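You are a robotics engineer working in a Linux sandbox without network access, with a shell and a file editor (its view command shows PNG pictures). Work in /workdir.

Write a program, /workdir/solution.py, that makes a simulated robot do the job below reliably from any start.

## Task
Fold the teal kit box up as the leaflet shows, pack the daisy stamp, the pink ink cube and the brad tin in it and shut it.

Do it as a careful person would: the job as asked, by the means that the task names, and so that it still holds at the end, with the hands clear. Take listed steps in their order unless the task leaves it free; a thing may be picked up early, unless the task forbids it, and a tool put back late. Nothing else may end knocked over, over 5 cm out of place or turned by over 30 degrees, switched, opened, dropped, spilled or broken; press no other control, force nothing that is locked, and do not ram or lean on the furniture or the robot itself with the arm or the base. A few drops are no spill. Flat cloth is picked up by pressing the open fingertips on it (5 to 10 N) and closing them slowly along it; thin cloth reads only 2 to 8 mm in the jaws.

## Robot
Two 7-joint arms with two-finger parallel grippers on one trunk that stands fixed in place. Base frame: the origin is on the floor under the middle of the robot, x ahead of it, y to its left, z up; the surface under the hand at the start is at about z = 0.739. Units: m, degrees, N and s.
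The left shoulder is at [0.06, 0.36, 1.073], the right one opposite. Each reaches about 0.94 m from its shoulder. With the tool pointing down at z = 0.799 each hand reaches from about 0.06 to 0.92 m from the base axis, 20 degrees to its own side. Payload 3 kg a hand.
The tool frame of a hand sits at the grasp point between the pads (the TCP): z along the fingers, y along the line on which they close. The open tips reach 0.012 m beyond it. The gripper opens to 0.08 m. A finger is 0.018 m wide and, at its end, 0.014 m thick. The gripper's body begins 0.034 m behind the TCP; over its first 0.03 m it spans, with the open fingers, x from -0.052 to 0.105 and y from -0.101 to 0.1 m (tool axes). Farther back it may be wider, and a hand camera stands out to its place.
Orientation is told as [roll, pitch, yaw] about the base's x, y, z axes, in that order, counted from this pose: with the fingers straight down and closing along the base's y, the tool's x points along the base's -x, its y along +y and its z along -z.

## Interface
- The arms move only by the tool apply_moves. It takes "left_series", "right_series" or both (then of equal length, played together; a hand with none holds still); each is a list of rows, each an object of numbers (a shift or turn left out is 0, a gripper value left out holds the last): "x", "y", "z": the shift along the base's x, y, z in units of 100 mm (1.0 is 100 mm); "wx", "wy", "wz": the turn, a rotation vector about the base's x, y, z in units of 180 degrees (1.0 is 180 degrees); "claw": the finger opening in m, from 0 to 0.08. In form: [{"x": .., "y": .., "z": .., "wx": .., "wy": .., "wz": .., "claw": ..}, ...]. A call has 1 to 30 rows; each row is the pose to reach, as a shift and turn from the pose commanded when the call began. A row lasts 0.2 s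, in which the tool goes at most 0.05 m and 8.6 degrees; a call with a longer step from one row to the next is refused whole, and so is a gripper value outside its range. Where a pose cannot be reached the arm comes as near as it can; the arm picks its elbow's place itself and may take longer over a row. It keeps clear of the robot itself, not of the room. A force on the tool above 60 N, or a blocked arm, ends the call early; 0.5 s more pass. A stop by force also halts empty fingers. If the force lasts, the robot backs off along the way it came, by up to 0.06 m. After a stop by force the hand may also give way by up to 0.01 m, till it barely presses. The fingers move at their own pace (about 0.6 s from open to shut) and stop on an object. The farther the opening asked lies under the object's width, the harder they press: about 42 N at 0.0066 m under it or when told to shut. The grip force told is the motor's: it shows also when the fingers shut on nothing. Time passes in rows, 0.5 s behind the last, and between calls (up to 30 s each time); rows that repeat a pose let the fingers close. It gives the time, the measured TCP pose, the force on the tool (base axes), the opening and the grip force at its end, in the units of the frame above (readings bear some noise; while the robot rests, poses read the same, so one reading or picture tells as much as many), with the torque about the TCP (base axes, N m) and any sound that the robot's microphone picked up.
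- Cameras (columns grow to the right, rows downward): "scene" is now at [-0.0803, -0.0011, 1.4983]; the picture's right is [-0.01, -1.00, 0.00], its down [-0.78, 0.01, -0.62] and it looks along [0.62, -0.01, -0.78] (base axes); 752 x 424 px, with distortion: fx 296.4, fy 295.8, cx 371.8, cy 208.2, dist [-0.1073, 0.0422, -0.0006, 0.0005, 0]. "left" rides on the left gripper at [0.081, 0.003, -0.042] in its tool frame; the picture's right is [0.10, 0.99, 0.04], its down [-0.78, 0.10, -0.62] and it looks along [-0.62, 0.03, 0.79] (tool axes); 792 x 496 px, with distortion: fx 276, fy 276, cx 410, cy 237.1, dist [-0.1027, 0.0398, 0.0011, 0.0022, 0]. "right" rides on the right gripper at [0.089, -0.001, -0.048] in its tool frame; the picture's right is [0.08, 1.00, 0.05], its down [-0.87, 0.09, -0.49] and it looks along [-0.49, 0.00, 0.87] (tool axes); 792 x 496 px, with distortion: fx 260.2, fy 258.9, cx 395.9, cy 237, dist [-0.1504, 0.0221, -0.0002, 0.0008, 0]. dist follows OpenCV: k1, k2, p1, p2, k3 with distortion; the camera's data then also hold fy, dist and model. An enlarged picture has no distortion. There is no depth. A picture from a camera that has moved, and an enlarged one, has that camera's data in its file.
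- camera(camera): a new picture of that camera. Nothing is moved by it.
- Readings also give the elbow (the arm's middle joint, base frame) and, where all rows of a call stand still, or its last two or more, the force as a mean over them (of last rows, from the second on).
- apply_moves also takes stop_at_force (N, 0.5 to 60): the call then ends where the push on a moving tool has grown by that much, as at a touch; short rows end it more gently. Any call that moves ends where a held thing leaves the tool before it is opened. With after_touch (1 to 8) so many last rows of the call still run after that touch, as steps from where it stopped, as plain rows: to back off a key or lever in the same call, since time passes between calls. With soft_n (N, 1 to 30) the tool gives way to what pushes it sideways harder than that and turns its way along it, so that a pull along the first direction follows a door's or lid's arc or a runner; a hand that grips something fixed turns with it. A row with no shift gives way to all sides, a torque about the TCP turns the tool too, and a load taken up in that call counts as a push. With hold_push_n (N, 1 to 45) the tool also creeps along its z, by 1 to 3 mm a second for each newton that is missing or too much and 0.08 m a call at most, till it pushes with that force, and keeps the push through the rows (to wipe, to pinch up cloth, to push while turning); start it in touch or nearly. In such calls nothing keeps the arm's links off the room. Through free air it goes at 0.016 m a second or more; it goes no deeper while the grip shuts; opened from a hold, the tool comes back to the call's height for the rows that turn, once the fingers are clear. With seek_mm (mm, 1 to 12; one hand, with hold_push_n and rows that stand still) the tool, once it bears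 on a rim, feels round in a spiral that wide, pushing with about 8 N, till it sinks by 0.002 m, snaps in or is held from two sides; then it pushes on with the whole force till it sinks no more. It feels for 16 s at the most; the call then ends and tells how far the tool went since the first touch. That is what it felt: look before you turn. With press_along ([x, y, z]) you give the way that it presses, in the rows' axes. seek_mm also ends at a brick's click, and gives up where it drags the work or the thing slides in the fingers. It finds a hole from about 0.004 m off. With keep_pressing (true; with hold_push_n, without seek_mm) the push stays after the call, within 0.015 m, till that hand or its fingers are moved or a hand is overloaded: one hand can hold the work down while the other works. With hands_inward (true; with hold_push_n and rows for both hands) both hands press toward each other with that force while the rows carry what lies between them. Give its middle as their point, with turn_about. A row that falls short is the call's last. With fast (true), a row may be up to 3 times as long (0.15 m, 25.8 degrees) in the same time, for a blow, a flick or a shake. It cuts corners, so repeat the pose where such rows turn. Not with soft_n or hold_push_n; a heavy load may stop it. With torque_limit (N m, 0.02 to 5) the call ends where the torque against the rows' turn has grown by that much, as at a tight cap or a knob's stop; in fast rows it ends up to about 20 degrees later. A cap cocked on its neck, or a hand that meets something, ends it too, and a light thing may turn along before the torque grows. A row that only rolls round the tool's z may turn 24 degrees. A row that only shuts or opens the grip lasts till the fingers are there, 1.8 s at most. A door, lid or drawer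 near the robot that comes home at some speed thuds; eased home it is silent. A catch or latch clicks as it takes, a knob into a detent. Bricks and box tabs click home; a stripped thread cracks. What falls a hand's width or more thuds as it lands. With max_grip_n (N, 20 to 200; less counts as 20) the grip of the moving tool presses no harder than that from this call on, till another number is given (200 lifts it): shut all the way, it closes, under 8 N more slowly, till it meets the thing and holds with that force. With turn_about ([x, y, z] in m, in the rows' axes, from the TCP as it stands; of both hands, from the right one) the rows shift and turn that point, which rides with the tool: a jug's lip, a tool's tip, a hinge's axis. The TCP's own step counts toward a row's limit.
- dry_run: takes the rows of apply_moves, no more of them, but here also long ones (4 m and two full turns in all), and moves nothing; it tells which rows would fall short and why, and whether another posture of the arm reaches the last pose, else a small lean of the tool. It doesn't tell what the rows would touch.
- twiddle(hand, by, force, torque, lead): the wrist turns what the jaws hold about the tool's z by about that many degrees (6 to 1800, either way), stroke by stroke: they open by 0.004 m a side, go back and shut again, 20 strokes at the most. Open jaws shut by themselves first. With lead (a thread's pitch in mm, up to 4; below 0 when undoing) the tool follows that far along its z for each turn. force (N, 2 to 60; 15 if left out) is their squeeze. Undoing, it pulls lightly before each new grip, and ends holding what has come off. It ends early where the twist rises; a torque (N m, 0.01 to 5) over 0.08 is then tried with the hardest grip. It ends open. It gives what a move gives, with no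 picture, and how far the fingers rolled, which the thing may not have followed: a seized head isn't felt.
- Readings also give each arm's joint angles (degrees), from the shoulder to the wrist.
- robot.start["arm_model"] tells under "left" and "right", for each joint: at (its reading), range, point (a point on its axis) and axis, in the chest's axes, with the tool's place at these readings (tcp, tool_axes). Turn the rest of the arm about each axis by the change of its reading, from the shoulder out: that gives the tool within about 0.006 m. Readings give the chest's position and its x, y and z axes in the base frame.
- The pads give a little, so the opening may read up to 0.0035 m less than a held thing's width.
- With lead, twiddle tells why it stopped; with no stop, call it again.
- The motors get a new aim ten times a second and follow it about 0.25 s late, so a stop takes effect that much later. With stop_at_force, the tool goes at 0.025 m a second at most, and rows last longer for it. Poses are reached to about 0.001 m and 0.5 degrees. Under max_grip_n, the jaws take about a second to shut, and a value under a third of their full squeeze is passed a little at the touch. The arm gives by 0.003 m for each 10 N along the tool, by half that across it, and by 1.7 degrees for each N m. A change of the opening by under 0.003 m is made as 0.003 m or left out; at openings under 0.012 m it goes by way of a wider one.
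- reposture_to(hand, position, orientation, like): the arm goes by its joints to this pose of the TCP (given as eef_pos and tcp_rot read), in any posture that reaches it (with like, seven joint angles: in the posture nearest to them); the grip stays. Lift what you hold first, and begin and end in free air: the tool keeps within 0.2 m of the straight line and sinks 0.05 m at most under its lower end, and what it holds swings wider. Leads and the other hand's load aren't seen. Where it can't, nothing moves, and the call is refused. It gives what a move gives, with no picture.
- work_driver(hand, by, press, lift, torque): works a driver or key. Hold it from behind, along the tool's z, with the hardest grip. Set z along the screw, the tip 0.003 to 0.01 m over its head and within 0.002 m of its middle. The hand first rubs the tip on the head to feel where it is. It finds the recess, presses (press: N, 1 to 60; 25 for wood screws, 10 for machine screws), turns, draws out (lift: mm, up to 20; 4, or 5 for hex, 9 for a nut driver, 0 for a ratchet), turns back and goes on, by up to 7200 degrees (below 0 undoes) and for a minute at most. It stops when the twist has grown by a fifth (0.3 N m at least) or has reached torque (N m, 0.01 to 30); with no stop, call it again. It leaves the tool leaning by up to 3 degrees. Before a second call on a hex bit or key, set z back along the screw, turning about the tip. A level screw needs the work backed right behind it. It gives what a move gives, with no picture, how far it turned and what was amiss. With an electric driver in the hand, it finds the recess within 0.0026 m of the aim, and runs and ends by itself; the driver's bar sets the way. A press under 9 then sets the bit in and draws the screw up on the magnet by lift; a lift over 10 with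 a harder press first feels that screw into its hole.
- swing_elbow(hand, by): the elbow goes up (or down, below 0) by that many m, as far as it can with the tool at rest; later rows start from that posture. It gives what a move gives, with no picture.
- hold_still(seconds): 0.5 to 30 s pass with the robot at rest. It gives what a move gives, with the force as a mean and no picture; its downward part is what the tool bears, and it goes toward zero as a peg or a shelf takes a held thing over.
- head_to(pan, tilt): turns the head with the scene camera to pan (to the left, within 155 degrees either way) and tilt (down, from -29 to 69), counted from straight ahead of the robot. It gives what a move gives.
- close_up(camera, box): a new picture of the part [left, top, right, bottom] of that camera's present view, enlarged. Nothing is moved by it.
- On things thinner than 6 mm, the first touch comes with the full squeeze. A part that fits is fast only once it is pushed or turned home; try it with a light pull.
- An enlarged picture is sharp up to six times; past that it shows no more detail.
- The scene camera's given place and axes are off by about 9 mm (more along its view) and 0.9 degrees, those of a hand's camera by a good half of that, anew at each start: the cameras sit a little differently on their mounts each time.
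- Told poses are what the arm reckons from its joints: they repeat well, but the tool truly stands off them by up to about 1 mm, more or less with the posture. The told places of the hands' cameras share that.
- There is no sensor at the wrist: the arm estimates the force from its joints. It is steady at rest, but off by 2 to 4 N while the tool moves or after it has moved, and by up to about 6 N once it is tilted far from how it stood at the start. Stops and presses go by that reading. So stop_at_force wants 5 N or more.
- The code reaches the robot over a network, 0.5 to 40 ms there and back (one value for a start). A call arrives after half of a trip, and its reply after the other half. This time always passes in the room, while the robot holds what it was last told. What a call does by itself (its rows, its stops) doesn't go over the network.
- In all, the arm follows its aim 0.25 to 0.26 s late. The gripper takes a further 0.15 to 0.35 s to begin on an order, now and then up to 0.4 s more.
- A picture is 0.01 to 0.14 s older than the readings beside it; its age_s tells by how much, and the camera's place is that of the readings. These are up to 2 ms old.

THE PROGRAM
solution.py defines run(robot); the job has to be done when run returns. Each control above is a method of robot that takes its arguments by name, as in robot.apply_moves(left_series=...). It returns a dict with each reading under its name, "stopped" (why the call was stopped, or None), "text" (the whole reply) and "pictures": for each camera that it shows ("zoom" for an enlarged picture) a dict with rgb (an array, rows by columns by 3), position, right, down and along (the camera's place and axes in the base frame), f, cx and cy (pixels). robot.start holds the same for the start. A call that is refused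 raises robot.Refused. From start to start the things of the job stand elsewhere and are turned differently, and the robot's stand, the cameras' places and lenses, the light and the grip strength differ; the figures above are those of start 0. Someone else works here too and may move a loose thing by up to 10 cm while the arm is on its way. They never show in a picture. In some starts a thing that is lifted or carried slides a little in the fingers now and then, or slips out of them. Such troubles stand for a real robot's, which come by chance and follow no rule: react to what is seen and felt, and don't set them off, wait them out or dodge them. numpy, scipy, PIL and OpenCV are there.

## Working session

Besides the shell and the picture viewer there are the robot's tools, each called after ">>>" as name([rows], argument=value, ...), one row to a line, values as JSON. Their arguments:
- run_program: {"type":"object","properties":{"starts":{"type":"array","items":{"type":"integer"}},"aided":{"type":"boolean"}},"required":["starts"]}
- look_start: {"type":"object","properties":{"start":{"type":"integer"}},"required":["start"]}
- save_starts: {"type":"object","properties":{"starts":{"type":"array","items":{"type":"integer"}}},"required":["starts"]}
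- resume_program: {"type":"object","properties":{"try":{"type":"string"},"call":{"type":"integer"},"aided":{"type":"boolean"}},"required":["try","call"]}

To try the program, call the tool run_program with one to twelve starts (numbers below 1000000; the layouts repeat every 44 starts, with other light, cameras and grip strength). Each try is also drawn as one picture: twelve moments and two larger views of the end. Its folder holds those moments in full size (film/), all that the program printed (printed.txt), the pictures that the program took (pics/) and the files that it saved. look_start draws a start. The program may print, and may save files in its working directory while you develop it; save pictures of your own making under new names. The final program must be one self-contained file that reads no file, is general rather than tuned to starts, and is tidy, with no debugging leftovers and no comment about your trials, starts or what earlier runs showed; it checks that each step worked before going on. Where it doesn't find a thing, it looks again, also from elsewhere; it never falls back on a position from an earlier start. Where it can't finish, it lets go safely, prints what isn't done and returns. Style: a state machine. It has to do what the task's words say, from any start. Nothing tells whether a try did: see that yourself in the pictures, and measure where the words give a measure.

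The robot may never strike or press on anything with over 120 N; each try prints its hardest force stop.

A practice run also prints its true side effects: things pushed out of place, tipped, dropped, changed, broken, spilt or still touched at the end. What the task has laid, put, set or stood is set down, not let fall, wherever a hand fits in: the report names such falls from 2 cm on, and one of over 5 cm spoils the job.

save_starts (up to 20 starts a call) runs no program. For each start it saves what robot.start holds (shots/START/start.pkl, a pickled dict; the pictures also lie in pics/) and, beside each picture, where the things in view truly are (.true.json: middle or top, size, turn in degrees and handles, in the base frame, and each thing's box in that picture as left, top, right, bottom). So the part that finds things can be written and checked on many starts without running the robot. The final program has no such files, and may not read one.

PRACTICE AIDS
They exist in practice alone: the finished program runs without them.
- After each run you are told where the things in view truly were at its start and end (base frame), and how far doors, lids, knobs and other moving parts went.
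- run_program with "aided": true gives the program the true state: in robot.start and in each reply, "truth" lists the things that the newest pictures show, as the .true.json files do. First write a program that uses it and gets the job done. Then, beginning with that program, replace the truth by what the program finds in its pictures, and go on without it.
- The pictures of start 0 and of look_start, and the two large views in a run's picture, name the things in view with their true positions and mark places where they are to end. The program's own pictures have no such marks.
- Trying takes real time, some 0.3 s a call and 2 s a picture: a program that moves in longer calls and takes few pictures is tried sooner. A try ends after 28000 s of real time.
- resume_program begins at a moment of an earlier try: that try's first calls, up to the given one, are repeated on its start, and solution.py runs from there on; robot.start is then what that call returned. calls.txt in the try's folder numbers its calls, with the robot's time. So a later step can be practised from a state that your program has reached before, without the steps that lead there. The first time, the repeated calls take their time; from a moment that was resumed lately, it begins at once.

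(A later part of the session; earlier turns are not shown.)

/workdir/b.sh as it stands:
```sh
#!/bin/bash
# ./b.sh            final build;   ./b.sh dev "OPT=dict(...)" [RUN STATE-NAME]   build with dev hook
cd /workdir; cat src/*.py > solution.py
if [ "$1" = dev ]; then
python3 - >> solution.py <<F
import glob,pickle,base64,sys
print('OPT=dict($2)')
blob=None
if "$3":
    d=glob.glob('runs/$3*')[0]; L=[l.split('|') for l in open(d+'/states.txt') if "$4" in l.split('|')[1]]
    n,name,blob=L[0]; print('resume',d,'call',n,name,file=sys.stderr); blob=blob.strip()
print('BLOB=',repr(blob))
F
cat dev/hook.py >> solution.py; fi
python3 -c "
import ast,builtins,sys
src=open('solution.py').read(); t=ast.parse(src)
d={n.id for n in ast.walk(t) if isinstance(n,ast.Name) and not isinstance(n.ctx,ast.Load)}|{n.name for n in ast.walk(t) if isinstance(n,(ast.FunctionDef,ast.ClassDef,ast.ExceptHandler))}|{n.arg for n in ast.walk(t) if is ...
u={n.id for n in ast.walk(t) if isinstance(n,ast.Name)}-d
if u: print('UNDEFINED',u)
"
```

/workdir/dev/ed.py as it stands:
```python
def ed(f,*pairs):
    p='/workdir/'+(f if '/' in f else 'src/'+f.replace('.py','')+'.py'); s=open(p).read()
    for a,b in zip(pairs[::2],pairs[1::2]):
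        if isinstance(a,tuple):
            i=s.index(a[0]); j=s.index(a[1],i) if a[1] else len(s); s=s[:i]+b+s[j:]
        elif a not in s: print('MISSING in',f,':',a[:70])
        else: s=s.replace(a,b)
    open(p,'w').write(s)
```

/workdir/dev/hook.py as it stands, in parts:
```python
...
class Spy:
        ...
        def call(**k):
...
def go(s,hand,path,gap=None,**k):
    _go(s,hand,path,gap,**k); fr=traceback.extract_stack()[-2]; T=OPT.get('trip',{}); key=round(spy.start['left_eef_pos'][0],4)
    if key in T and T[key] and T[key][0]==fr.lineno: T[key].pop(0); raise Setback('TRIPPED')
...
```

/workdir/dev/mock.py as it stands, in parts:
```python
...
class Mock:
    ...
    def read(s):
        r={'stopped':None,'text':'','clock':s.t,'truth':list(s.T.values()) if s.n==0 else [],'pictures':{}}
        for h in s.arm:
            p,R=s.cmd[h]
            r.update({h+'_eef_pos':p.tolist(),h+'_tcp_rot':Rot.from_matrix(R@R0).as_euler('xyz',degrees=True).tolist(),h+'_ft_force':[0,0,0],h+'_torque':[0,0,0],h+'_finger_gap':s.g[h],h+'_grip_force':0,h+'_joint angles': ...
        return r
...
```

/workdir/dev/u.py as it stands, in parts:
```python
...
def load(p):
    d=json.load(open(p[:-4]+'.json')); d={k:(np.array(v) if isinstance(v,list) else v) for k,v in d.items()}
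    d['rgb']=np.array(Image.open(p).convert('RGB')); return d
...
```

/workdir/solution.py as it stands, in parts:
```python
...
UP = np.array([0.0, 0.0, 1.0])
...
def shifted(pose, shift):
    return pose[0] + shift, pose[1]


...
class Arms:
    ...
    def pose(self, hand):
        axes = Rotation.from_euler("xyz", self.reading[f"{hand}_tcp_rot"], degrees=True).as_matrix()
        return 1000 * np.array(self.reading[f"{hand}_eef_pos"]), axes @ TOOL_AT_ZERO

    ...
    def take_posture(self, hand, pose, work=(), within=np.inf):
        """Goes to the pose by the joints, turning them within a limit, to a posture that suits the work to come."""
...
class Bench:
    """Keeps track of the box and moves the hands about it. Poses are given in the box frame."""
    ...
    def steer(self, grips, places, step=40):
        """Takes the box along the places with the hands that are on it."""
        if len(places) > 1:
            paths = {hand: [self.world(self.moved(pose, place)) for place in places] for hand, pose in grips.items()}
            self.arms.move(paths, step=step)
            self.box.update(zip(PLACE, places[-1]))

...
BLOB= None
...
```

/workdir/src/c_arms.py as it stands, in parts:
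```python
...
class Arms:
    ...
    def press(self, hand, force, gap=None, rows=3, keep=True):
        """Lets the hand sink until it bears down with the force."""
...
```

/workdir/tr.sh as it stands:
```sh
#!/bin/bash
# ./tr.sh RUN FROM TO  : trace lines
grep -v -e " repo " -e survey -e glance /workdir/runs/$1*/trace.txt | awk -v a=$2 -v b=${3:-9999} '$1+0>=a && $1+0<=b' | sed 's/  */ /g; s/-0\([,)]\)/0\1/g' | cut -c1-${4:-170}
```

View /tmp/ends.png

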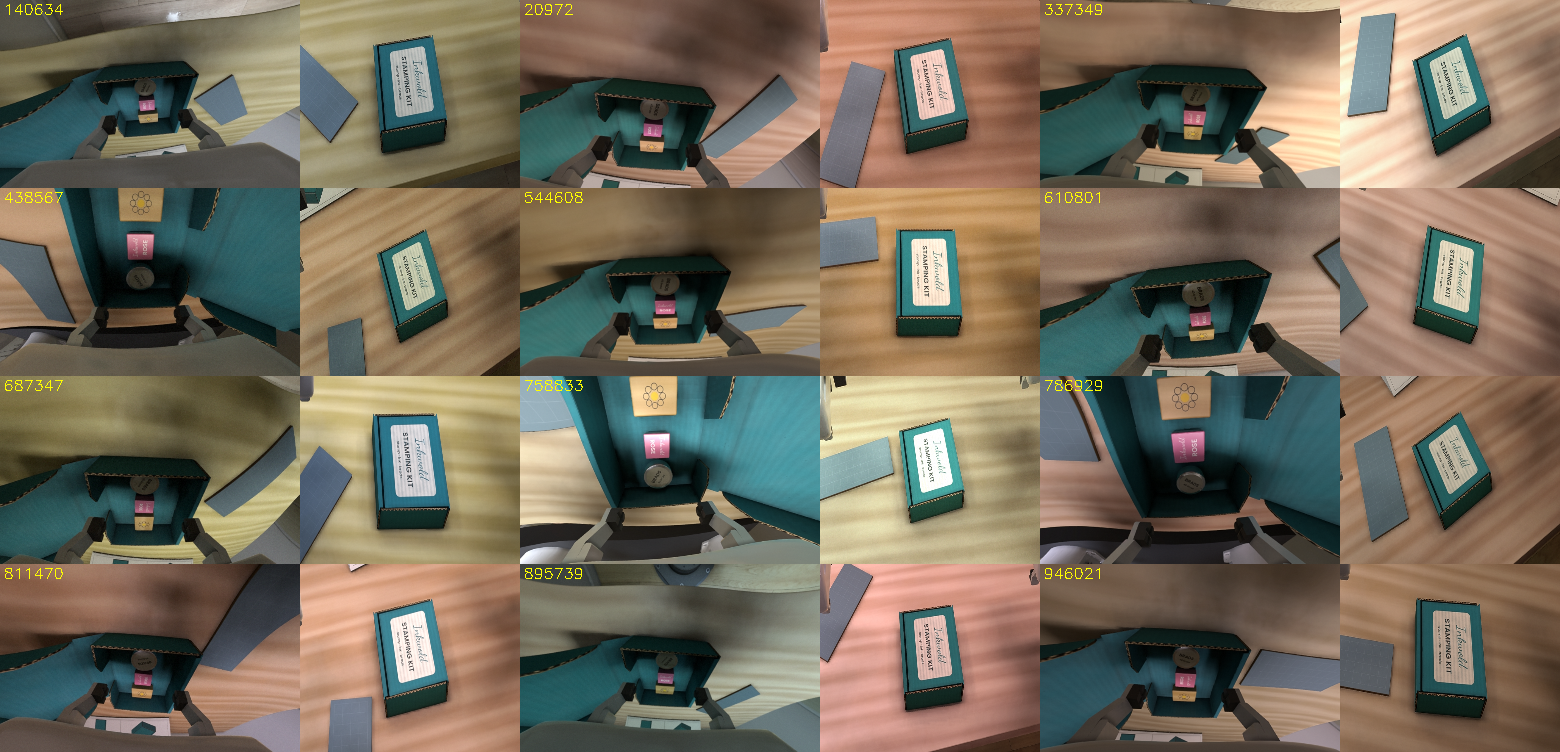

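```bash
cd /workdir; grep -h END runs/05[345]*/log.txt | grep -o "WT=[0-9]* IW=[0-9]*" | sort | uniq -c | tr '\n' ';'; echo; grep -l "END.*WT=77" runs/055*/log.txt; r=$(grep -l "END.*WT=77" runs/055*/log.txt | head -1); d=$(dirname $r); awk '/== lock the front/{f=1} /== raise the back/{f=0} f' $d/trace.txt | grep -v survey | tail -16 | cut -c1-200; grep -n "WT=" $d/trace.txt | tail -3 | cut -c1-200;  r=$(grep -l "END.*WT=9" runs/055*/log.txt | head -1); d=$(dirname $r); echo $d; awk '/== lock the front/{f=1} /== raise the back/{f=0} f' $d/trace.txt | grep -v survey | tail -13 | cut -c1-200; grep -n "WT=" $d/trace.txt | tail -3 | cut -c1-200
```

```text
      5 WT=0 IW=;      1 WT=0 IW=0;      1 WT=83 IW=96;      2 WT=86 IW=93;      1 WT=87 IW=92;      1 WT=88 IW=91;      1 WT=89 IW=90;      4 WT=90 IW=89;      9 WT=91 IW=88;      3 WT=92 IW=87;      4 WT=92 IW=88;      4 WT=93 IW=86;
runs/055_start1089
315 lock_f:1324  L(-50.7,-60.6,33.3)F(1,1,6)g34 | RBE=84 WT=96 IW=41   
316 lock_f:1325  R(-12.2,130.2,214.6)F(1,-2,-1)g72 | WT=98   
317 lock_f:1326  L(-50.1,-56.8,30.3)F(2,-1,2)g34 | IW=44 box(-3,-1,-1)  
318 lock_f:1327  L(-50.3,-61.1,30.1)F(1,-1,-1)g25 | IW=56   
319 lock_f:1328  L(-50.6,-61.3,27.9)F(1,-1,-1)g25 | IW=58  stopped in row 4 (left hand): the held thing left the tool; the commanded pose is now the measured o 
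320 lock_f:1328  L(-50.6,-60.9,25.5)F(1,-3,7)g25 |    
321 lock_f:1330  L(-50.4,-64.9,25.3)F(2,2,6)g9 | WT=74 IW=107 box(-3,3,0)  
322 lock_f:1331  L(-50.3,-64.9,25.3)F(2,1,6)g9 |    
323 lock_f:1335  L(-50.3,-65.1,25.2)F(2,2,6)g9 |    
324 lock_f:1338 P L(-50.3,-65.1,25.0)F(3,-0,17)g9 | WT=76 IW=105   
325 lock_f:1338 P L(-50.6,-65.5,18.6)F(2,-7,31)g9 | WT=81 IW=99   ['heard: click, click']
326 lock_f:1339  L(-49.8,-66.2,18.6)F(1,1,-2)g9 |  box(-2,2,0)  
327 lock_f:1340  L(-49.8,-66.3,18.7)F(1,1,-2)g24 |    
289:325 lock_f:1338 P L(-50.6,-65.5,18.6)F(2,-7,31)g9 | WT=81 IW=99   ['heard: click, click']
512:557 shut:1386 P L(-0.4,-71.2,64.3)F(2,0,18)g40 | WT=90 IW=89   
516:561 shut:1389  R(-0.3,68.8,91.8)F(3,0,3)g80 | RBE=90 LBE=90 WT=92 IW=87 BW=90 LID=36   dirname: missing operand
Try 'dirname --help' for more information.
awk: fatal: cannot open file `/trace.txt' for reading: No such file or directory
grep: /trace.txt: No such file or directory
```

```bash
cd /workdir; for s in 20972 811470 786929; do echo $s; awk '/== lock the front/{f=1} /== raise the back/{f=0} f' runs/056_start$s/trace.txt | grep -v survey | tail -17 | cut -c1-150; grep "shut:1392" runs/056_start$s/trace.txt | tail -1; grep -A1 "lift the front\|lock the front" runs/056_start$s/log.txt | tr '\n' ' '; echo; done
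```

```text
20972
300 lock_f:1324  L(-52.1,-206.8,16.6)F(-1,-8,0)g33 |    
301 lock_f:1325  L(-52.1,-74.3,91.7)F(-2,-5,1)g33 |    
302 lock_f:1329  L(-51.6,-63.2,62.2)F(-0,-3,10)g34 |    
303 lock_f:1330  L(-50.7,-59.7,33.5)F(-1,-2,6)g34 |    
304 lock_f:1331  R(26.5,123.4,213.7)F(-0,-1,1)g72 |    
305 lock_f:1332  L(-50.9,-57.4,29.7)F(0,-1,1)g34 |    
306 lock_f:1333  L(-50.6,-61.0,30.3)F(-1,-0,-1)g25 |   stopped in row 1 (left hand): the held thing left the tool; the commanded pose is now the measu
307 lock_f:1333  L(-50.4,-61.0,30.3)F(-1,-0,-1)g25 |    
308 lock_f:1334  L(-49.6,-60.6,23.5)F(-0,-2,4)g25 |    
309 lock_f:1336  L(-49.8,-65.5,22.8)F(-2,0,1)g9 |    
310 lock_f:1337  L(-49.7,-65.5,22.8)F(-1,1,1)g9 |    
311 lock_f:1341  L(-49.4,-66.0,22.9)F(-1,-0,2)g9 |    
312 lock_f:1344 P L(-49.8,-64.9,22.7)F(-2,-3,17)g9 |    
313 lock_f:1344 P L(-49.6,-64.6,21.9)F(-1,-10,30)g10 |    
314 lock_f:1344 P L(-49.7,-62.9,18.8)F(-1,-12,43)g10 |    ['heard: click, click']
315 lock_f:1345  L(-49.6,-63.0,18.8)F(-2,4,10)g10 |    
316 lock_f:1346  L(-49.5,-63.4,18.9)F(-1,-0,0)g24 |    
544 shut:1392 P L(-0.7,-73.7,66.2)F(2,-3,16)g40 |    
#219 405s == lift the front edge #238 survey (491,-241,-150)  -- #264 474s == lift the front edge #290 survey (495,-243,-150)  FW=2 WT=13 #290 510s == lock the front wall #325 survey (500,-247,-150)  RBE=82 LBE=84 FW=88 WT=86 
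811470
300 lock_f:1324  L(-52.4,-206.7,16.8)F(-0,-6,1)g33 |    
301 lock_f:1325  L(-52.1,-74.2,92.6)F(0,-5,1)g33 |    
302 lock_f:1329  L(-50.9,-63.2,62.6)F(2,-4,9)g33 |    
303 lock_f:1330  L(-50.5,-60.2,34.5)F(-4,-1,8)g34 |    
304 lock_f:1331  R(6.9,130.0,213.9)F(0,1,1)g72 |    
305 lock_f:1332  L(-50.5,-57.1,30.5)F(-1,-1,1)g34 |    
306 lock_f:1333  L(-50.4,-61.0,30.5)F(0,1,0)g25 |    
307 lock_f:1334  L(-51.0,-60.1,28.4)F(0,0,-0)g25 |   stopped in row 3 (left hand): the held thing left the tool; the commanded pose is now the measure
308 lock_f:1334  L(-50.5,-60.8,25.0)F(-1,0,4)g25 |    
309 lock_f:1336  L(-49.7,-64.5,22.4)F(0,3,7)g9 |    
310 lock_f:1337  L(-49.7,-64.5,22.4)F(0,3,7)g9 |    
311 lock_f:1341  L(-49.6,-64.7,22.4)F(-0,2,7)g9 |    
312 lock_f:1344 P L(-49.6,-64.7,22.4)F(3,-3,18)g9 |    
313 lock_f:1344 P L(-50.8,-63.7,20.0)F(5,-7,31)g9 |    
314 lock_f:1344 P L(-51.4,-63.0,19.4)F(6,-9,42)g9 |    ['heard: click, click']
315 lock_f:1345  L(-51.4,-63.0,19.4)F(-1,3,15)g9 |    
316 lock_f:1346  L(-51.4,-63.2,19.5)F(1,1,1)g24 |    
545 shut:1392 P L(-0.4,-72.4,67.3)F(3,-3,18)g40 |    
#218 403s == lift the front edge #238 survey (506,-271,-171)  -- #264 475s == lift the front edge #290 survey (508,-274,-171)  FW=5 WT=10 #290 510s == lock the front wall #325 survey (512,-279,-173)  RBE=82 LBE=88 FW=85 WT=86 
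786929
319 lock_f:1324  L(-52.0,-207.1,16.7)F(1,-8,2)g33 |    
320 lock_f:1325  L(-52.0,-74.2,91.9)F(1,-5,3)g33 |    
321 lock_f:1329  L(-50.7,-63.2,59.7)F(-2,-1,6)g34 |    
322 lock_f:1330  L(-50.9,-61.6,34.4)F(1,-4,14)g34 |    
323 lock_f:1331  R(-14.7,130.6,215.4)F(-0,-1,0)g72 |    
324 lock_f:1332  L(-49.1,-56.9,31.0)F(2,1,6)g34 |    
325 lock_f:1333  L(-49.3,-60.8,30.6)F(1,1,5)g25 |    
326 lock_f:1334  L(-49.4,-61.3,30.2)F(1,0,2)g24 |   stopped in row 2 (left hand): the held thing left the tool; the commanded pose is now the measured
327 lock_f:1334  L(-50.5,-60.2,26.3)F(2,-3,14)g25 |    
328 lock_f:1336  L(-50.9,-64.7,26.3)F(1,1,12)g16 |    
329 lock_f:1337  L(-50.8,-65.8,26.4)F(2,-2,11)g12 |    
330 lock_f:1346  L(-50.8,-65.8,26.3)F(2,0,2)g24 |    
331 lock_f:1336  L(-49.8,-65.4,20.8)F(3,-7,33)g9 |    ['heard: click, click']
332 lock_f:1337  L(-49.8,-65.4,20.7)F(3,-7,33)g9 |    
333 lock_f:1341  L(-49.9,-65.3,20.6)F(3,-7,32)g10 |    
334 lock_f:1345  L(-49.9,-65.4,20.5)F(2,-4,19)g10 |    
335 lock_f:1346  L(-49.8,-65.2,20.6)F(0,-0,2)g24 |    
564 shut:1392 P L(-0.2,-71.9,65.2)F(0,-0,17)g40 |    
#238 428s == lift the front edge #257 survey (356,-31,-175)  -- #283 495s == lift the front edge #309 survey (356,-34,-175)  FW=0 WT=15 #309 534s == lock the front wall #344 survey (359,-38,-175)  RBE=85 LBE=86 FW=89 WT=86 
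```

```bash
cd /workdir; for r in runs/05[2345]*; do echo -n "$(basename $r | cut -c2-3,10-): "; awk '/click/{f=1} f&&(/WT=/||/click/){w=""; if(match($0,/WT=[0-9]*/)) w=substr($0,RSTART+3,RLENGTH-3); printf "%s%s%s ", substr($2,1,2), w, (/click/?"!":"")}' $r/trace.txt; echo -n "| "; done | fold -w 220; echo; grep -c click runs/056*/trace.txt | cut -d: -f2 | tr '\n' ' '; python3 - <<'E'
import pickle,glob
for d in sorted(glob.glob('/workdir/runs/055*'))[:12]:
    v=[]
    for f in sorted(glob.glob(d+'/sv_*.pkl'))[-11:]:
        T=pickle.load(open(f,'rb'))['T']; v.append(T.get('teal kit box wall top',{}).get('now'))
    print(d[-7:],v)
E
```

```text
520: lo86! se84 | 5212: lo82! lo90 | 5219: lo90! ra88 sh90 sh92 | 5245: lo86! ra84 sh88 sh90 | 5248: lo84! | 525: lo85! sh91 sh93 | 5250: lo80! sh90 sh92 sh94 | 5261: lo81! sh86 sh90 | 5264: lo86! sh88 sh91 | 5275: lo90!
 se88 sh90 | 530: lo84! sh87 sh89 sh91 | 5312: lo80! sh89 sh91 | 5313: lo81! sh84 sh86 | 5315: lo80! sh88 sh91 sh93 | 5316: lo82! sh91 sh93 | 5318: lo81! sh89 sh91 | 532: lo81! sh89 sh91 | 5323: | 533: lo82! sh85 sh90 | 
5348: lo81! sh90 sh92 | 538: lo81! sh85 sh90 | 539: | 54163670: lo80! sh84 sh86 sh91 | 54226586: lo80! ra78 sh89 sh91 | 54355955: lo80! sh86 sh89 sh91 | 54359508: | 54368729: | 5442266: lo83! sh88 sh90 | 54517375: lo81! 
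sh89 sh91 | 54536483: lo82! sh84 sh86 | 54671775: lo80! sh84 sh88 sh90 | 54676758: lo81! sh83 sh85 sh87 | 5475225: lo81! sh83 | 54764657: lo! ti81 sh88 sh91 | 551089: lo81! sh90 sh92 | 55116619: lo80! sh83 sh88 sh90 | 55
210357: lo80! sh82 sh85 | 5532024: lo82! sh86 sh91 | 55377630: | 55460932: lo81! sh84 sh88 sh90 | 5553532: | 55538459: lo83! sh86 sh88 | 55678447: lo80! sh83 sh85 sh90 | 55699753: lo80! sh83 sh86 sh88 sh90 | 55827737: lo
81! sh85 sh89 sh91 | 55845998: lo80! sh88 sh90 sh92 | 
1 1 1 1 1 1 1 1 1 1 1 1 art1089 [12.0, 81.1, 80.6, 80.6, 80.6, 80.6, 80.9, 80.9, 80.9, 80.9, 93.1]
t116619 [11.5, 79.5, 79.5, 79.5, 79.5, 79.5, 80.0, 80.0, 80.0, 80.0, 89.9]
t210357 [11.0, 80.2, 80.3, 80.3, 80.3, 80.3, 80.6, 80.6, 80.6, 80.6, 86.4]
rt32024 [8.0, 81.9, 82.3, 82.3, 82.3, 82.3, 82.1, 82.1, 82.1, 82.1, 91.8]
t377630 [0.1, 0.1, 0.1, 0.1, 0.1, 0.1, 0.1, 0.1, 0.1, 0.1, 0.1]
t460932 [11.4, 80.8, 80.8, 80.8, 80.9, 80.9, 81.0, 81.0, 81.0, 81.0, 90.3]
rt53532 [-0.0, 0.1, 0.1, 0.1, 0.1, 0.1, 0.1, 0.1]
t538459 [82.5, 82.5, 82.5, 82.5, 82.4, 82.4, 82.4, 82.4, 82.4, 82.4, 88.9]
t678447 [11.5, 79.5, 79.4, 79.4, 79.4, 79.4, 79.5, 79.5, 79.5, 79.5, 90.6]
t699753 [9.6, 80.4, 80.2, 80.2, 80.2, 80.2, 80.1, 80.1, 80.1, 80.1, 89.7]
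t827737 [9.8, 80.8, 81.1, 81.1, 81.1, 81.1, 81.4, 81.4, 81.4, 81.4, 91.5]
t845998 [10.3, 80.1, 80.0, 80.0, 80.0, 80.0, 80.4, 80.4, 80.4, 80.4, 93.3]
```

```bash
cd /workdir; cat > /tmp/e.py <<'E'
from ed import ed
ed('h_job',
'''            if self.locked:
                self.box["front"] = 90
''','''            if self.locked:
                self.arms.press("left", 30, rows=15, keep=False)
                self.box["front"] = 90
''')
E
cd dev && PYTHONPATH=. python3 /tmp/e.py; cd ..; ./b.sh dev "cheat=0,until='fold the left wing'" 056_start20972 "lock the front"
```

```text
UNDEFINED {'OPT', 'BLOB'}  File "<stdin>", line 2
    print('OPT=dict(cheat=0,until='fold the left wing')')
          ^^^^^^^^^^^^^^^^^^^^^^^^^^^^^
SyntaxError: invalid syntax. Perhaps you forgot a comma?
```

>>> resume_program(try="056_start20972", call=290, aided=true)

```text
start 20972: the program crashed; ended at 510 s after 0 calls; force stops 0; side effects: none; picture: runs/057_start20972/film.png
truly, at the start (base frame, m): teal kit box middle [0.455, -0.224, 0.737], turned 171.0 degrees; daisy stamp middle [0.558, 0.027, 0.751], turned -110.0 degrees; teal kit box inside top [0.454, -0.225, 0.738], turned 171.0 degrees; pink ink cube middle [0.488, 0.035, 0.751], turned -86.0 degrees; brad tin middle [0.387, 0.086, 0.75], turned -87.0 degrees; kit goods board middle [0.475, 0.04, 0.738], turned -115.0 degrees; teal kit box left back ear middle [0.549, -0.336, 0.737], turned to 0.0 degrees (shut 90.0, open 0.0); teal kit box left lid wing middle [0.524, -0.428, 0.737], turned to 0.0 degrees (shut 90.0, open 0.0); teal kit box inner wall middle [0.479, -0.074, 0.737], turned to -0.0 degrees (shut 90.0, open 0.0); teal kit box left side middle [0.564, -0.241, 0.737], turned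 to -0.0 degrees (shut 90.0, open 0.0); teal kit box wall top middle [0.474, -0.101, 0.737], turned to -0.0 degrees (shut 90.0, open 0.0); teal kit box right front ear middle [0.36, -0.11, 0.737], turned to -0.0 degrees (shut 90.0, open 0.0); teal kit box back wall middle [0.439, -0.319, 0.737], turned to -0.0 degrees (shut 90.0, open 0.0); teal kit box lid middle [0.425, -0.409, 0.737], turned to 0.0 degrees (shut 90.0, open 0.0); teal kit box front wall middle [0.47, -0.129, 0.737], turned to -0.0 degrees (shut 90.0, open 0.0); teal kit box lid flap middle [0.411, -0.494, 0.737], turned to 0.0 degrees (shut 90.0, open 0.0)
truly, at the end (base frame, m): teal kit box middle [0.494, -0.243, 0.737], turned -150.0 degrees; daisy stamp middle [0.558, 0.027, 0.751], turned -110.0 degrees; teal kit box inside top [0.495, -0.244, 0.739], turned -150.0 degrees; pink ink cube middle [0.488, 0.035, 0.751], turned -86.0 degrees; brad tin middle [0.387, 0.086, 0.75], turned -87.0 degrees; kit goods board middle [0.475, 0.04, 0.738], turned -115.0 degrees; teal kit box left front ear middle [0.513, -0.151, 0.767], turned to 86.4 degrees (shut 90.0, open 0.0); teal kit box right lid wing middle [0.503, -0.458, 0.737], turned to 0.1 degrees (shut 90.0, open 0.0); teal kit box inner wall middle [0.419, -0.113, 0.747], turned to 1.1 degrees (shut 90.0, open 0.0); teal kit box lid flap middle [0.631, -0.48, 0.737], turned to 0.0 degrees (shut 90.0, open 0.0); teal kit box wall top middle [0.432, -0.136, 0.741], turned to 9.5 degrees (shut 90.0, open 0.0); teal kit box front wall middle [0.446, -0.16, 0.738], turned to 3.4 degrees (shut 90.0, open 0.0); teal kit box left side middle [0.573, -0.197, 0.761], turned to 78.8 degrees (shut 90.0, open 0.0); teal kit box lid middle [0.588, -0.405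, 0.737], turned to 0.1 degrees (shut 90.0, open 0.0); teal kit box right front ear middle [0.406, -0.213, 0.766], turned to 86.4 degrees (shut 90.0, open 0.0); teal kit box right back ear middle [0.474, -0.336, 0.766], turned to 85.7 degrees (shut 90.0, open 0.0)
truly, parts that move: teal kit box left back ear turns from 90 (shut) to 0 (open) degrees: 0 at the start, -1.6 to 145.9 on the way, 86.2 at the end; teal kit box left lid wing turns from 90 (shut) to 0 (open) degrees: 0 at the start, 0 to 0.3 on the way, 0.1 at the end; teal kit box inner wall turns from 90 (shut) to 0 (open) degrees: -0 at the start, -1.5 to 13.1 on the way, 1.1 at the end; teal kit box left side turns from 90 (shut) to 0 (open) degrees: -0 at the start, -0 to 135.1 on the way, 78.8 at the end; teal kit box wall top turns from 90 (shut) to 0 (open) degrees: -0 at the start, -0 to 24.8 on the way, 9.5 at the end; teal kit box right front ear turns from 90 (shut) to 0 (open) degrees: -0 at the start, -4.2 to 145.9 on the way, 86.4 at the end; teal kit box back wall turns from 90 (shut) to 0 (open) degrees: -0 at the start, -0.6 to 1.5 on the way, -0.1 at the end; teal kit box lid turns from 90 (shut) to 0 (open) degrees: 0 at the start, 0 to 0.5 on the way, 0.1 at the end
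Traceback (most recent call last):
  File "solution.py", line 1715, in <module>
    if OPT.get('extra'): exec(OPT['extra'])
       ^^^
NameError: name 'OPT' is not defined
```

```bash
cd /workdir; sed -i "s/print('OPT=dict(\$2)')/print(\"\"\"OPT=dict(\$2)\"\"\")/" b.sh; ./b.sh dev "cheat=0,until='fold the left wing'" 056_start20972 "lock the front"; grep -n "^OPT" solution.py
```

```text
1598:OPT=dict(cheat=0,until='fold the left wing')resume runs/056_start20972 call 290 lock the front wall
```

>>> resume_program(try="056_start20972", call=290, aided=true)

```text
start 20972: the program ran to its end; ended at 680 s after 107 calls; force stops 0; side effects: none; picture: runs/058_start20972/film.png
truly, at the start (base frame, m): teal kit box middle [0.455, -0.224, 0.737], turned 171.0 degrees; daisy stamp middle [0.558, 0.027, 0.751], turned -110.0 degrees; teal kit box inside top [0.454, -0.225, 0.738], turned 171.0 degrees; pink ink cube middle [0.488, 0.035, 0.751], turned -86.0 degrees; brad tin middle [0.387, 0.086, 0.75], turned -87.0 degrees; kit goods board middle [0.475, 0.04, 0.738], turned -115.0 degrees; teal kit box left back ear middle [0.549, -0.336, 0.737], turned to 0.0 degrees (shut 90.0, open 0.0); teal kit box left lid wing middle [0.524, -0.428, 0.737], turned to 0.0 degrees (shut 90.0, open 0.0); teal kit box inner wall middle [0.479, -0.074, 0.737], turned to -0.0 degrees (shut 90.0, open 0.0); teal kit box left side middle [0.564, -0.241, 0.737], turned to -0.0 degrees (shut 90.0, open 0.0); teal kit box wall top middle [0.474, -0.101, 0.737], turned to -0.0 degrees (shut 90.0, open 0.0); teal kit box right front ear middle [0.36, -0.11, 0.737], turned to -0.0 degrees (shut 90.0, open 0.0); teal kit box back wall middle [0.439,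 -0.319, 0.737], turned to -0.0 degrees (shut 90.0, open 0.0); teal kit box lid middle [0.425, -0.409, 0.737], turned to 0.0 degrees (shut 90.0, open 0.0); teal kit box front wall middle [0.47, -0.129, 0.737], turned to -0.0 degrees (shut 90.0, open 0.0); teal kit box lid flap middle [0.411, -0.494, 0.737], turned to 0.0 degrees (shut 90.0, open 0.0)
truly, at the end (base frame, m): teal kit box middle [0.356, -0.112, 0.784], turned -115.0 degrees; daisy stamp middle [0.558, 0.027, 0.751], turned -110.0 degrees; teal kit box inside top [0.358, -0.113, 0.784], turned -115.0 degrees; pink ink cube middle [0.488, 0.035, 0.751], turned -86.0 degrees; brad tin middle [0.387, 0.086, 0.75], turned -87.0 degrees; teal kit box left front ear middle [0.348, -0.045, 0.848], turned to 89.6 degrees (shut 90.0, open 0.0); kit goods board middle [0.475, 0.04, 0.738], turned -115.0 degrees; teal kit box left side middle [0.407, -0.04, 0.803], turned to 89.0 degrees (shut 90.0, open 0.0); teal kit box wall top middle [0.339, -0.104, 0.866], turned to 84.8 degrees (shut 90.0, open 0.0); teal kit box front wall middle [0.322, -0.096, 0.85], turned to 89.4 degrees (shut 90.0, open 0.0); teal kit box inner wall middle [0.327, -0.099, 0.846], turned to 94.3 degrees (shut 90.0, open 0.0); teal kit box right lid wing middle [0.471, -0.276, 0.737], turned to 0.3 degrees (shut 90.0, open 0.0); teal kit box left back ear middle [0.444, -0.087, 0.757], turned to 85.7 degrees (shut 90.0, open 0.0); teal kit box right side middle [0.335, -0.198, 0.803], turned to 89.1 degrees (shut 90.0, open 0.0); teal kit box left lid wing middle [0.555, -0.093, 0.737], turned to 0.1 degrees (shut 90.0, open 0.0); teal kit box right back ear middle [0.394, -0.195, 0.757], turned to 85.2 degrees (shut 90.0, open 0.0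)
truly, parts that move: teal kit box left back ear turns from 90 (shut) to 0 (open) degrees: 0 at the start, 0 to 89.3 on the way, 85.7 at the end; teal kit box left lid wing turns from 90 (shut) to 0 (open) degrees: 0 at the start, 0 to 0.1 on the way, 0.1 at the end; teal kit box inner wall turns from 90 (shut) to 0 (open) degrees: -0 at the start, -0 to 108 on the way, 94.3 at the end; teal kit box left side turns from 90 (shut) to 0 (open) degrees: -0 at the start, -0 to 90 on the way, 89 at the end; teal kit box wall top turns from 90 (shut) to 0 (open) degrees: -0 at the start, -0 to 97.3 on the way, 84.8 at the end; teal kit box right front ear turns from 90 (shut) to 0 (open) degrees: -0 at the start, -0 to 92.8 on the way, 89.6 at the end; teal kit box back wall turns from 90 (shut) to 0 (open) degrees: -0 at the start, -0.4 to 85.8 on the way, 41.1 at the end; teal kit box lid turns from 90 (shut) to 0 (open) degrees: 0 at the start, 0 to 1.4 on the way, -0 at the end
```

```bash
cd /workdir; cat runs/058_start20972/log.txt | cut -c1-200; awk '/== lock the front/{f=1} /== raise the back/{f=0} f' runs/058_start20972/trace.txt | grep -v survey | cut -c1-150 | tail -34
```

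```text
#291 510s == find the box
#338 survey (500,-239,-150) err(0.2,-0.1,-0.3) RFE=86/80
#338 570s == lock the front wall
#373 survey (504,-242,-150) err(-0.1,-0.4,0.0) RBE=81/81 LBE=81/80 FW=87/89 WT=86/89
#373 626s == raise the back wall
#397 survey (340,-106,-114) err(-1.0,-0.5,-0.6) BW=41/41 LID=0/-0
#397 END 680s RS=89 LS=89 RFE=90 LFE=90 RBE=85 LBE=86 FW=89 WT=85 IW=94 BW=41 LID=-0 RW=0 LW=0 FL=0
== lock the front wall
339 lock_f:1319 repo L(-80.2,-266.3,215.1)F(0,-0,-0)g80 |    
340 lock_f:1319  L(-52.1,-218.8,87.4)F(-0,-0,2)g34 |    
341 lock_f:1320 hold L(-52.5,-219.0,87.2)F(-0,-0,1)g34 |    
#342 glance  err(0.2,-0.1,-0.3)
343 lock_f:1321 repo R(26.9,120.2,215.2)F(0,1,2)g80 |    
344 lock_f:1321  R(0.4,73.4,142.1)F(-1,1,3)g80 |    
345 lock_f:1321  R(0.2,73.7,66.4)F(2,-0,1)g80 |    
346 lock_f:1321 P R(-0.5,74.6,61.8)F(2,2,18)g78 | RS=83 RBE=84 LBE=84   
347 lock_f:1322 P R(-1.3,75.5,57.0)F(3,2,27)g70 | RS=89 LS=86 box(0,0,0) t1  
348 lock_f:1324  L(-52.3,-206.3,16.9)F(-2,-5,0)g33 |  box(0,0,0)  
349 lock_f:1325  L(-52.6,-74.4,92.2)F(-0,-6,3)g33 | RFE=92 LFE=92 RBE=82 LBE=82 FW=91 WT=33 IW=12 box(-1,0,0) t1  
350 lock_f:1329  L(-51.6,-62.7,61.4)F(-2,-1,7)g34 | LS=88 LFE=95 WT=78 box(-1,0,0)  
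351 lock_f:1330  L(-51.0,-59.8,34.1)F(-0,-2,7)g34 | LFE=93 WT=86 IW=52   
352 lock_f:1331  R(27.6,123.9,214.6)F(1,0,2)g73 | LS=90 LBE=80 WT=92 IW=48   
353 lock_f:1332  L(-49.7,-56.6,30.3)F(-2,1,2)g34 | RFE=90 LFE=90 FW=88 WT=97 box(-2,0,1)  
354 lock_f:1333  L(-49.8,-60.8,30.5)F(-1,2,1)g25 | IW=58 box(-2,0,0)  
355 lock_f:1334  L(-49.9,-60.3,28.9)F(-1,1,2)g25 |  box(-2,1,0) stopped in row 4 (left hand): the held thing left the tool; the commanded pose is now 
356 lock_f:1334  L(-50.3,-60.2,25.0)F(-1,-2,7)g25 | IW=61 box(-2,0,0)  
357 lock_f:1336  L(-50.0,-65.0,25.1)F(-2,1,6)g9 | LS=88 FW=90 WT=72 IW=108 box(-2,4,0)  
358 lock_f:1337  L(-50.0,-65.0,25.1)F(-2,0,6)g9 |  box(-1,3,0)  
359 lock_f:1341  L(-49.8,-65.4,25.1)F(-1,2,6)g9 |  box(-2,2,0)  
360 lock_f:1344 P L(-49.9,-64.7,25.0)F(-1,-4,18)g9 |  box(-1,3,0)  
361 lock_f:1344 P L(-50.0,-64.3,23.9)F(0,-9,30)g10 | WT=80 IW=100 box(-2,4,0)  ['heard: click, click']
362 lock_f:1345  L(-50.0,-64.3,23.9)F(-0,-4,18)g10 |    
363 lock_f:1346  L(-50.1,-64.5,23.9)F(-1,-0,-1)g24 |    
364 lock_f:1348 P L(-50.5,-61.1,17.6)F(1,-10,31)g24 | WT=89 IW=90 box(-2,5,0)  
```

```bash
cd /workdir; python3 - <<'E'
import pickle,glob,re,numpy as np
R=pickle.load(open('/workdir/dev/rooms.pkl','rb')); out=[]
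for d in sorted(glob.glob('/workdir/runs/04[7-9]*')+glob.glob('/workdir/runs/05[0-6]*')):
    n=int(d.split('start')[1]); b=R[n%44]['box']
    m=re.search(r'survey \((.*?)\)',open(d+'/log.txt').read())
    if m:
        v=eval(m[1]); e=np.hypot(v[0]-b['x'],v[1]-b['y'])
        if e>22: out.append((d[-12:],round(e)))
print(out)
E
awk '$1>=322 && $1<=338' runs/056_start140634/joints.txt | sed 's/\(\.[0-9]\)[0-9]*/\1/g' | cut -c1-170; sed -n '/#325/,+3p' runs/056_start140634/log.txt | cut -c1-150; ./tr.sh 056_start610801 57 61 200;  awk '$1>=59 && $1<=60' runs/056_start610801/joints.txt
```

```text
324 [-28.2, 30.5, 66.3, 112.8, -32.9, 58.5, -36.4] [-96.1, 31.4, 75.5, 118.7, -36.3, 58.7, -92.2] 
325 [-127.6, 34.9, 118.7, 142.8, -35.3, 60.6, -35.1] [-96.1, 31.3, 75.5, 118.7, -36.3, 58.6, -92.1] [-130.3, 32.3, 120.9, 142.9, -32.2, 59.3, -37.2]
326 [-127.6, 34.8, 118.6, 142.8, -35.3, 60.6, -35.1] [-95.3, 25.9, 82.9, 126.7, -32.4, 54.2, -83.2] [-95.3, 27.3, 83.1, 126.2, -33.6, 55.3, -82.2]
327 [-7.3, 41.3, 59.1, 95.1, -38.2, 66.1, -28.2] [-95.3, 25.9, 82.8, 126.7, -32.4, 54.2, -83.3] [-6.5, 40.4, 57.9, 95.0, -37.0, 65.7, -28.7]
328 [-7.3, 41.3, 59.1, 95.1, -38.2, 66.0, -28.2] [-95.3, 26.0, 82.8, 126.7, -32.4, 54.3, -83.3] 
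329 [-7.3, 41.3, 59.1, 95.1, -38.2, 66.0, -28.2] [-95.3, 25.9, 82.8, 126.7, -32.4, 54.2, -83.3] 
333 [-27.0, 31.2, 65.3, 111.6, -33.3, 58.7, -36.6] [-94.8, 31.4, 74.2, 117.9, -36.1, 58.2, -92.4] 
334 [-127.3, 34.9, 118.5, 142.6, -35.1, 61.0, -35.2] [-94.9, 31.4, 74.3, 118.0, -36.2, 58.1, -92.3] [-130.3, 32.3, 120.9, 142.9, -32.2, 59.3, -37.2]
335 [-127.3, 34.9, 118.4, 142.6, -35.1, 61.1, -35.2] [8.1, -1.4, 14.2, 139.1, 0.4, 42.6, 2.1] [21.8, -1.5, 0.4, 139.3, 0.0, 42.2, 2.2]
336 [-127.3, 34.9, 118.4, 142.6, -35.1, 61.1, -35.2] [12.0, 12.2, 15.6, 136.6, -6.2, 31.8, 12.6] 
337 [-127.3, 34.9, 118.4, 142.6, -35.1, 61.1, -35.2] [11.9, 12.1, 15.6, 136.7, -6.1, 31.7, 12.5] 
#325 SETBACK reposture_to was refused: it found no way there; nothing moved ['raise_back:1359', 'pinch:1112', 'approach:915']
#333 survey (528,-187,-160)  BW=0 LID=-0
#333 555s == raise the back wall
#357 survey (430,-75,-105)  BW=41 LID=2
57 slide_:1089 L(-80.8,-52.3,19.2)F(0,-1,0)g0 R(80.6,51.9,19.2)F(0,0,0)g0 | 
58 slide_:1089 L(-80.9,-52.4,15.8)F(-1,-5,12)g0 R(81.3,52.2,15.8)F(1,1,19)g0 | 
59 slide_:1090 L(-57.3,26.3,16.0)F(-7,0,14)g0 R(86.0,156.0,15.6)F(5,-6,19)g0 | 
60 slide_:1090 L(24.3,14.5,16.3)F(0,0,0)g0 R(64.7,203.2,15.8)F(0,0,4)g0 | stopped in row 26 (right hand): the force on the tool passed its limit at 60 N (the readings are fro 
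61 L(23.8,12.1,65.4)F(1,1,-2)g0 | 
59 [0.7, 51.2, 42.4, 116.0, -55.7, 32.2, -25.9] [-12.1, 25.6, 12.5, 153.4, -74.9, -0.4, 0.3] 
60 [15.0, 43.6, 34.2, 122.5, -57.2, 24.2, 22.0] [-37.8, 30.8, 34.1, 149.5, -59.9, 13.5, -55.9] Traceback (most recent call last):
  File "<stdin>", line 5, in <module>
FileNotFoundError: [Errno 2] No such file or directory: '/workdir/runs/048_start37/log.txt'
```

```bash
cd /workdir; python3 - <<'E'
import pickle,glob,re,numpy as np
R=pickle.load(open('/workdir/dev/rooms.pkl','rb')); out=[]; k=0
for f in sorted(glob.glob('/workdir/runs/04[7-9]*/log.txt')+glob.glob('/workdir/runs/05[0-6]*/log.txt')):
    n=int(f.split('start')[1].split('/')[0]); b=R[n%44]['box']
    m=re.search(r'survey \((.*?)\)',open(f).read())
    if m:
        v=eval(m[1]); e=np.hypot(v[0]-b['x'],v[1]-b['y']); k+=1
        if e>22: out.append((f[14:-8],round(e)))
print(k,out)
E
cat > /tmp/e.py <<'E'
from ed import ed
ed('c_arms',
'''        reply = self.call("reposture_to", hand=hand, position=(pose[0] / 1000).tolist(),
                          orientation=angles.tolist(), like=like.tolist())
''','''        try:
            reply = self.call("reposture_to", hand=hand, position=(pose[0] / 1000).tolist(),
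                              orientation=angles.tolist(), like=like.tolist())
        except Setback:
            if within <= NEAR_POSTURE:
                raise
            self.take_posture(hand, pose, work, NEAR_POSTURE)
            return
''',
'''GIVE_PER_NEWTON = 0.33
''','''GIVE_PER_NEWTON = 0.33
NEAR_POSTURE = 80
''')
ed('g_bench',
'''poses[1:], within=80)''','''poses[1:], NEAR_POSTURE)''',
'''path[-1], within=80)''','''path[-1], within=NEAR_POSTURE)''',
'''        self.go(hand, pose, step=25)
        self.arms.press(hand, force, rows=5)
''','''        self.go(hand, [shifted(pose, -depth * UP) for depth in range(7)], step=25)
        self.arms.press(hand, force, rows=5)
''',
'''self.steer(grips, places, step=5)''','''self.steer(grips, places, step=3)''')
E
cd dev && PYTHONPATH=. python3 /tmp/e.py; cd ..; cat >> dev/hook.py <<'E'
if BLOB: Bench.look_round=lambda s:None
E
./b.sh dev "cheat=0,until='raise the right side'"; grep -n "^OPT" solution.py; grep -h " P " runs/056*/trace.txt | grep -E "crease|turn_e|shut|lock_f:132" | awk '{split($4,a,"[,)]"); k=$2; s[k]+=a[3]; n[k]++; if(!(k in lo)||a[3]<lo[k])lo[k]=a[3]; if(a[3]>hi[k])hi[k]=a[3]} END{for(k in s) print k,n[k],s[k]/n[k],lo[k],hi[k]}'; grep -h -B1 " P " runs/056_start20972/trace.txt | grep -E "crease|turn_e|shut|lock_f:132" | cut -c1-70 | awk '{k=$2$3~/P/} !s[$2,($3=="P")]++'
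```

```text
75 [('047_start32', 24), ('047_start98', 25), ('049_start14', 26), ('049_start21', 24), ('049_start32', 25), ('050_start7', 29), ('052_start48', 29), ('052_start61', 22), ('053_start18', 26), ('053_start48', 29), ('054_start163670', 36), ('054_start226586', 23), ('054_start355955', 22), ('054_start536483', 34), ('054_start75225', 23), ('054_start764657', 36), ('055_start460932', 25), ('055_start699753', 23), ('055_start845998', 24), ('056_start140634', 23), ('056_start946021', 23)]
1605:OPT=dict(cheat=0,until='raise the right side')
crease:1237 61 16.141 15.4 17.9
lock_f:1321 12 61.2417 60.6 62.2
shut:1392 12 65.3917 61.8 67.3
lock_f:1322 12 56.2167 55.1 57.5
turn_e:1268 24 16.5792 16.0 18.1
96 crease:1237  R(21.8,-0.2,18.2)F(1,-0,2)g60 |    
97 crease:1237 P R(22.2,-0.0,15.9)F(3,-2,27)g60 |    
149 turn_e:1268  R(94.1,190.1,19.0)F(2,0,2)g56 |    
150 turn_e:1268 P R(94.0,190.6,16.6)F(1,-5,22)g56 |    
297 lock_f:1321  R(0.4,73.9,66.2)F(1,-1,2)g80 |    
298 lock_f:1321 P R(-1.2,74.5,61.8)F(2,-0,17)g78 |    
299 lock_f:1322 P R(-2.0,75.5,57.3)F(3,1,29)g69 |    
543 shut:1392  L(0.5,-72.5,67.1)F(1,0,4)g40 |    
544 shut:1392 P L(-0.7,-73.7,66.2)F(2,-3,16)g40 |    
```

```bash
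cd /workdir; sed -i 's/for depth in range(7)\], step=25/for depth in range(6)], step=25/' src/g_bench.py; ./b.sh dev "cheat=0,until='raise the right side'"; grep -n "range(6)\], step" solution.py
```

```text
998:        self.go(hand, [shifted(pose, -depth * UP) for depth in range(6)], step=25)
```

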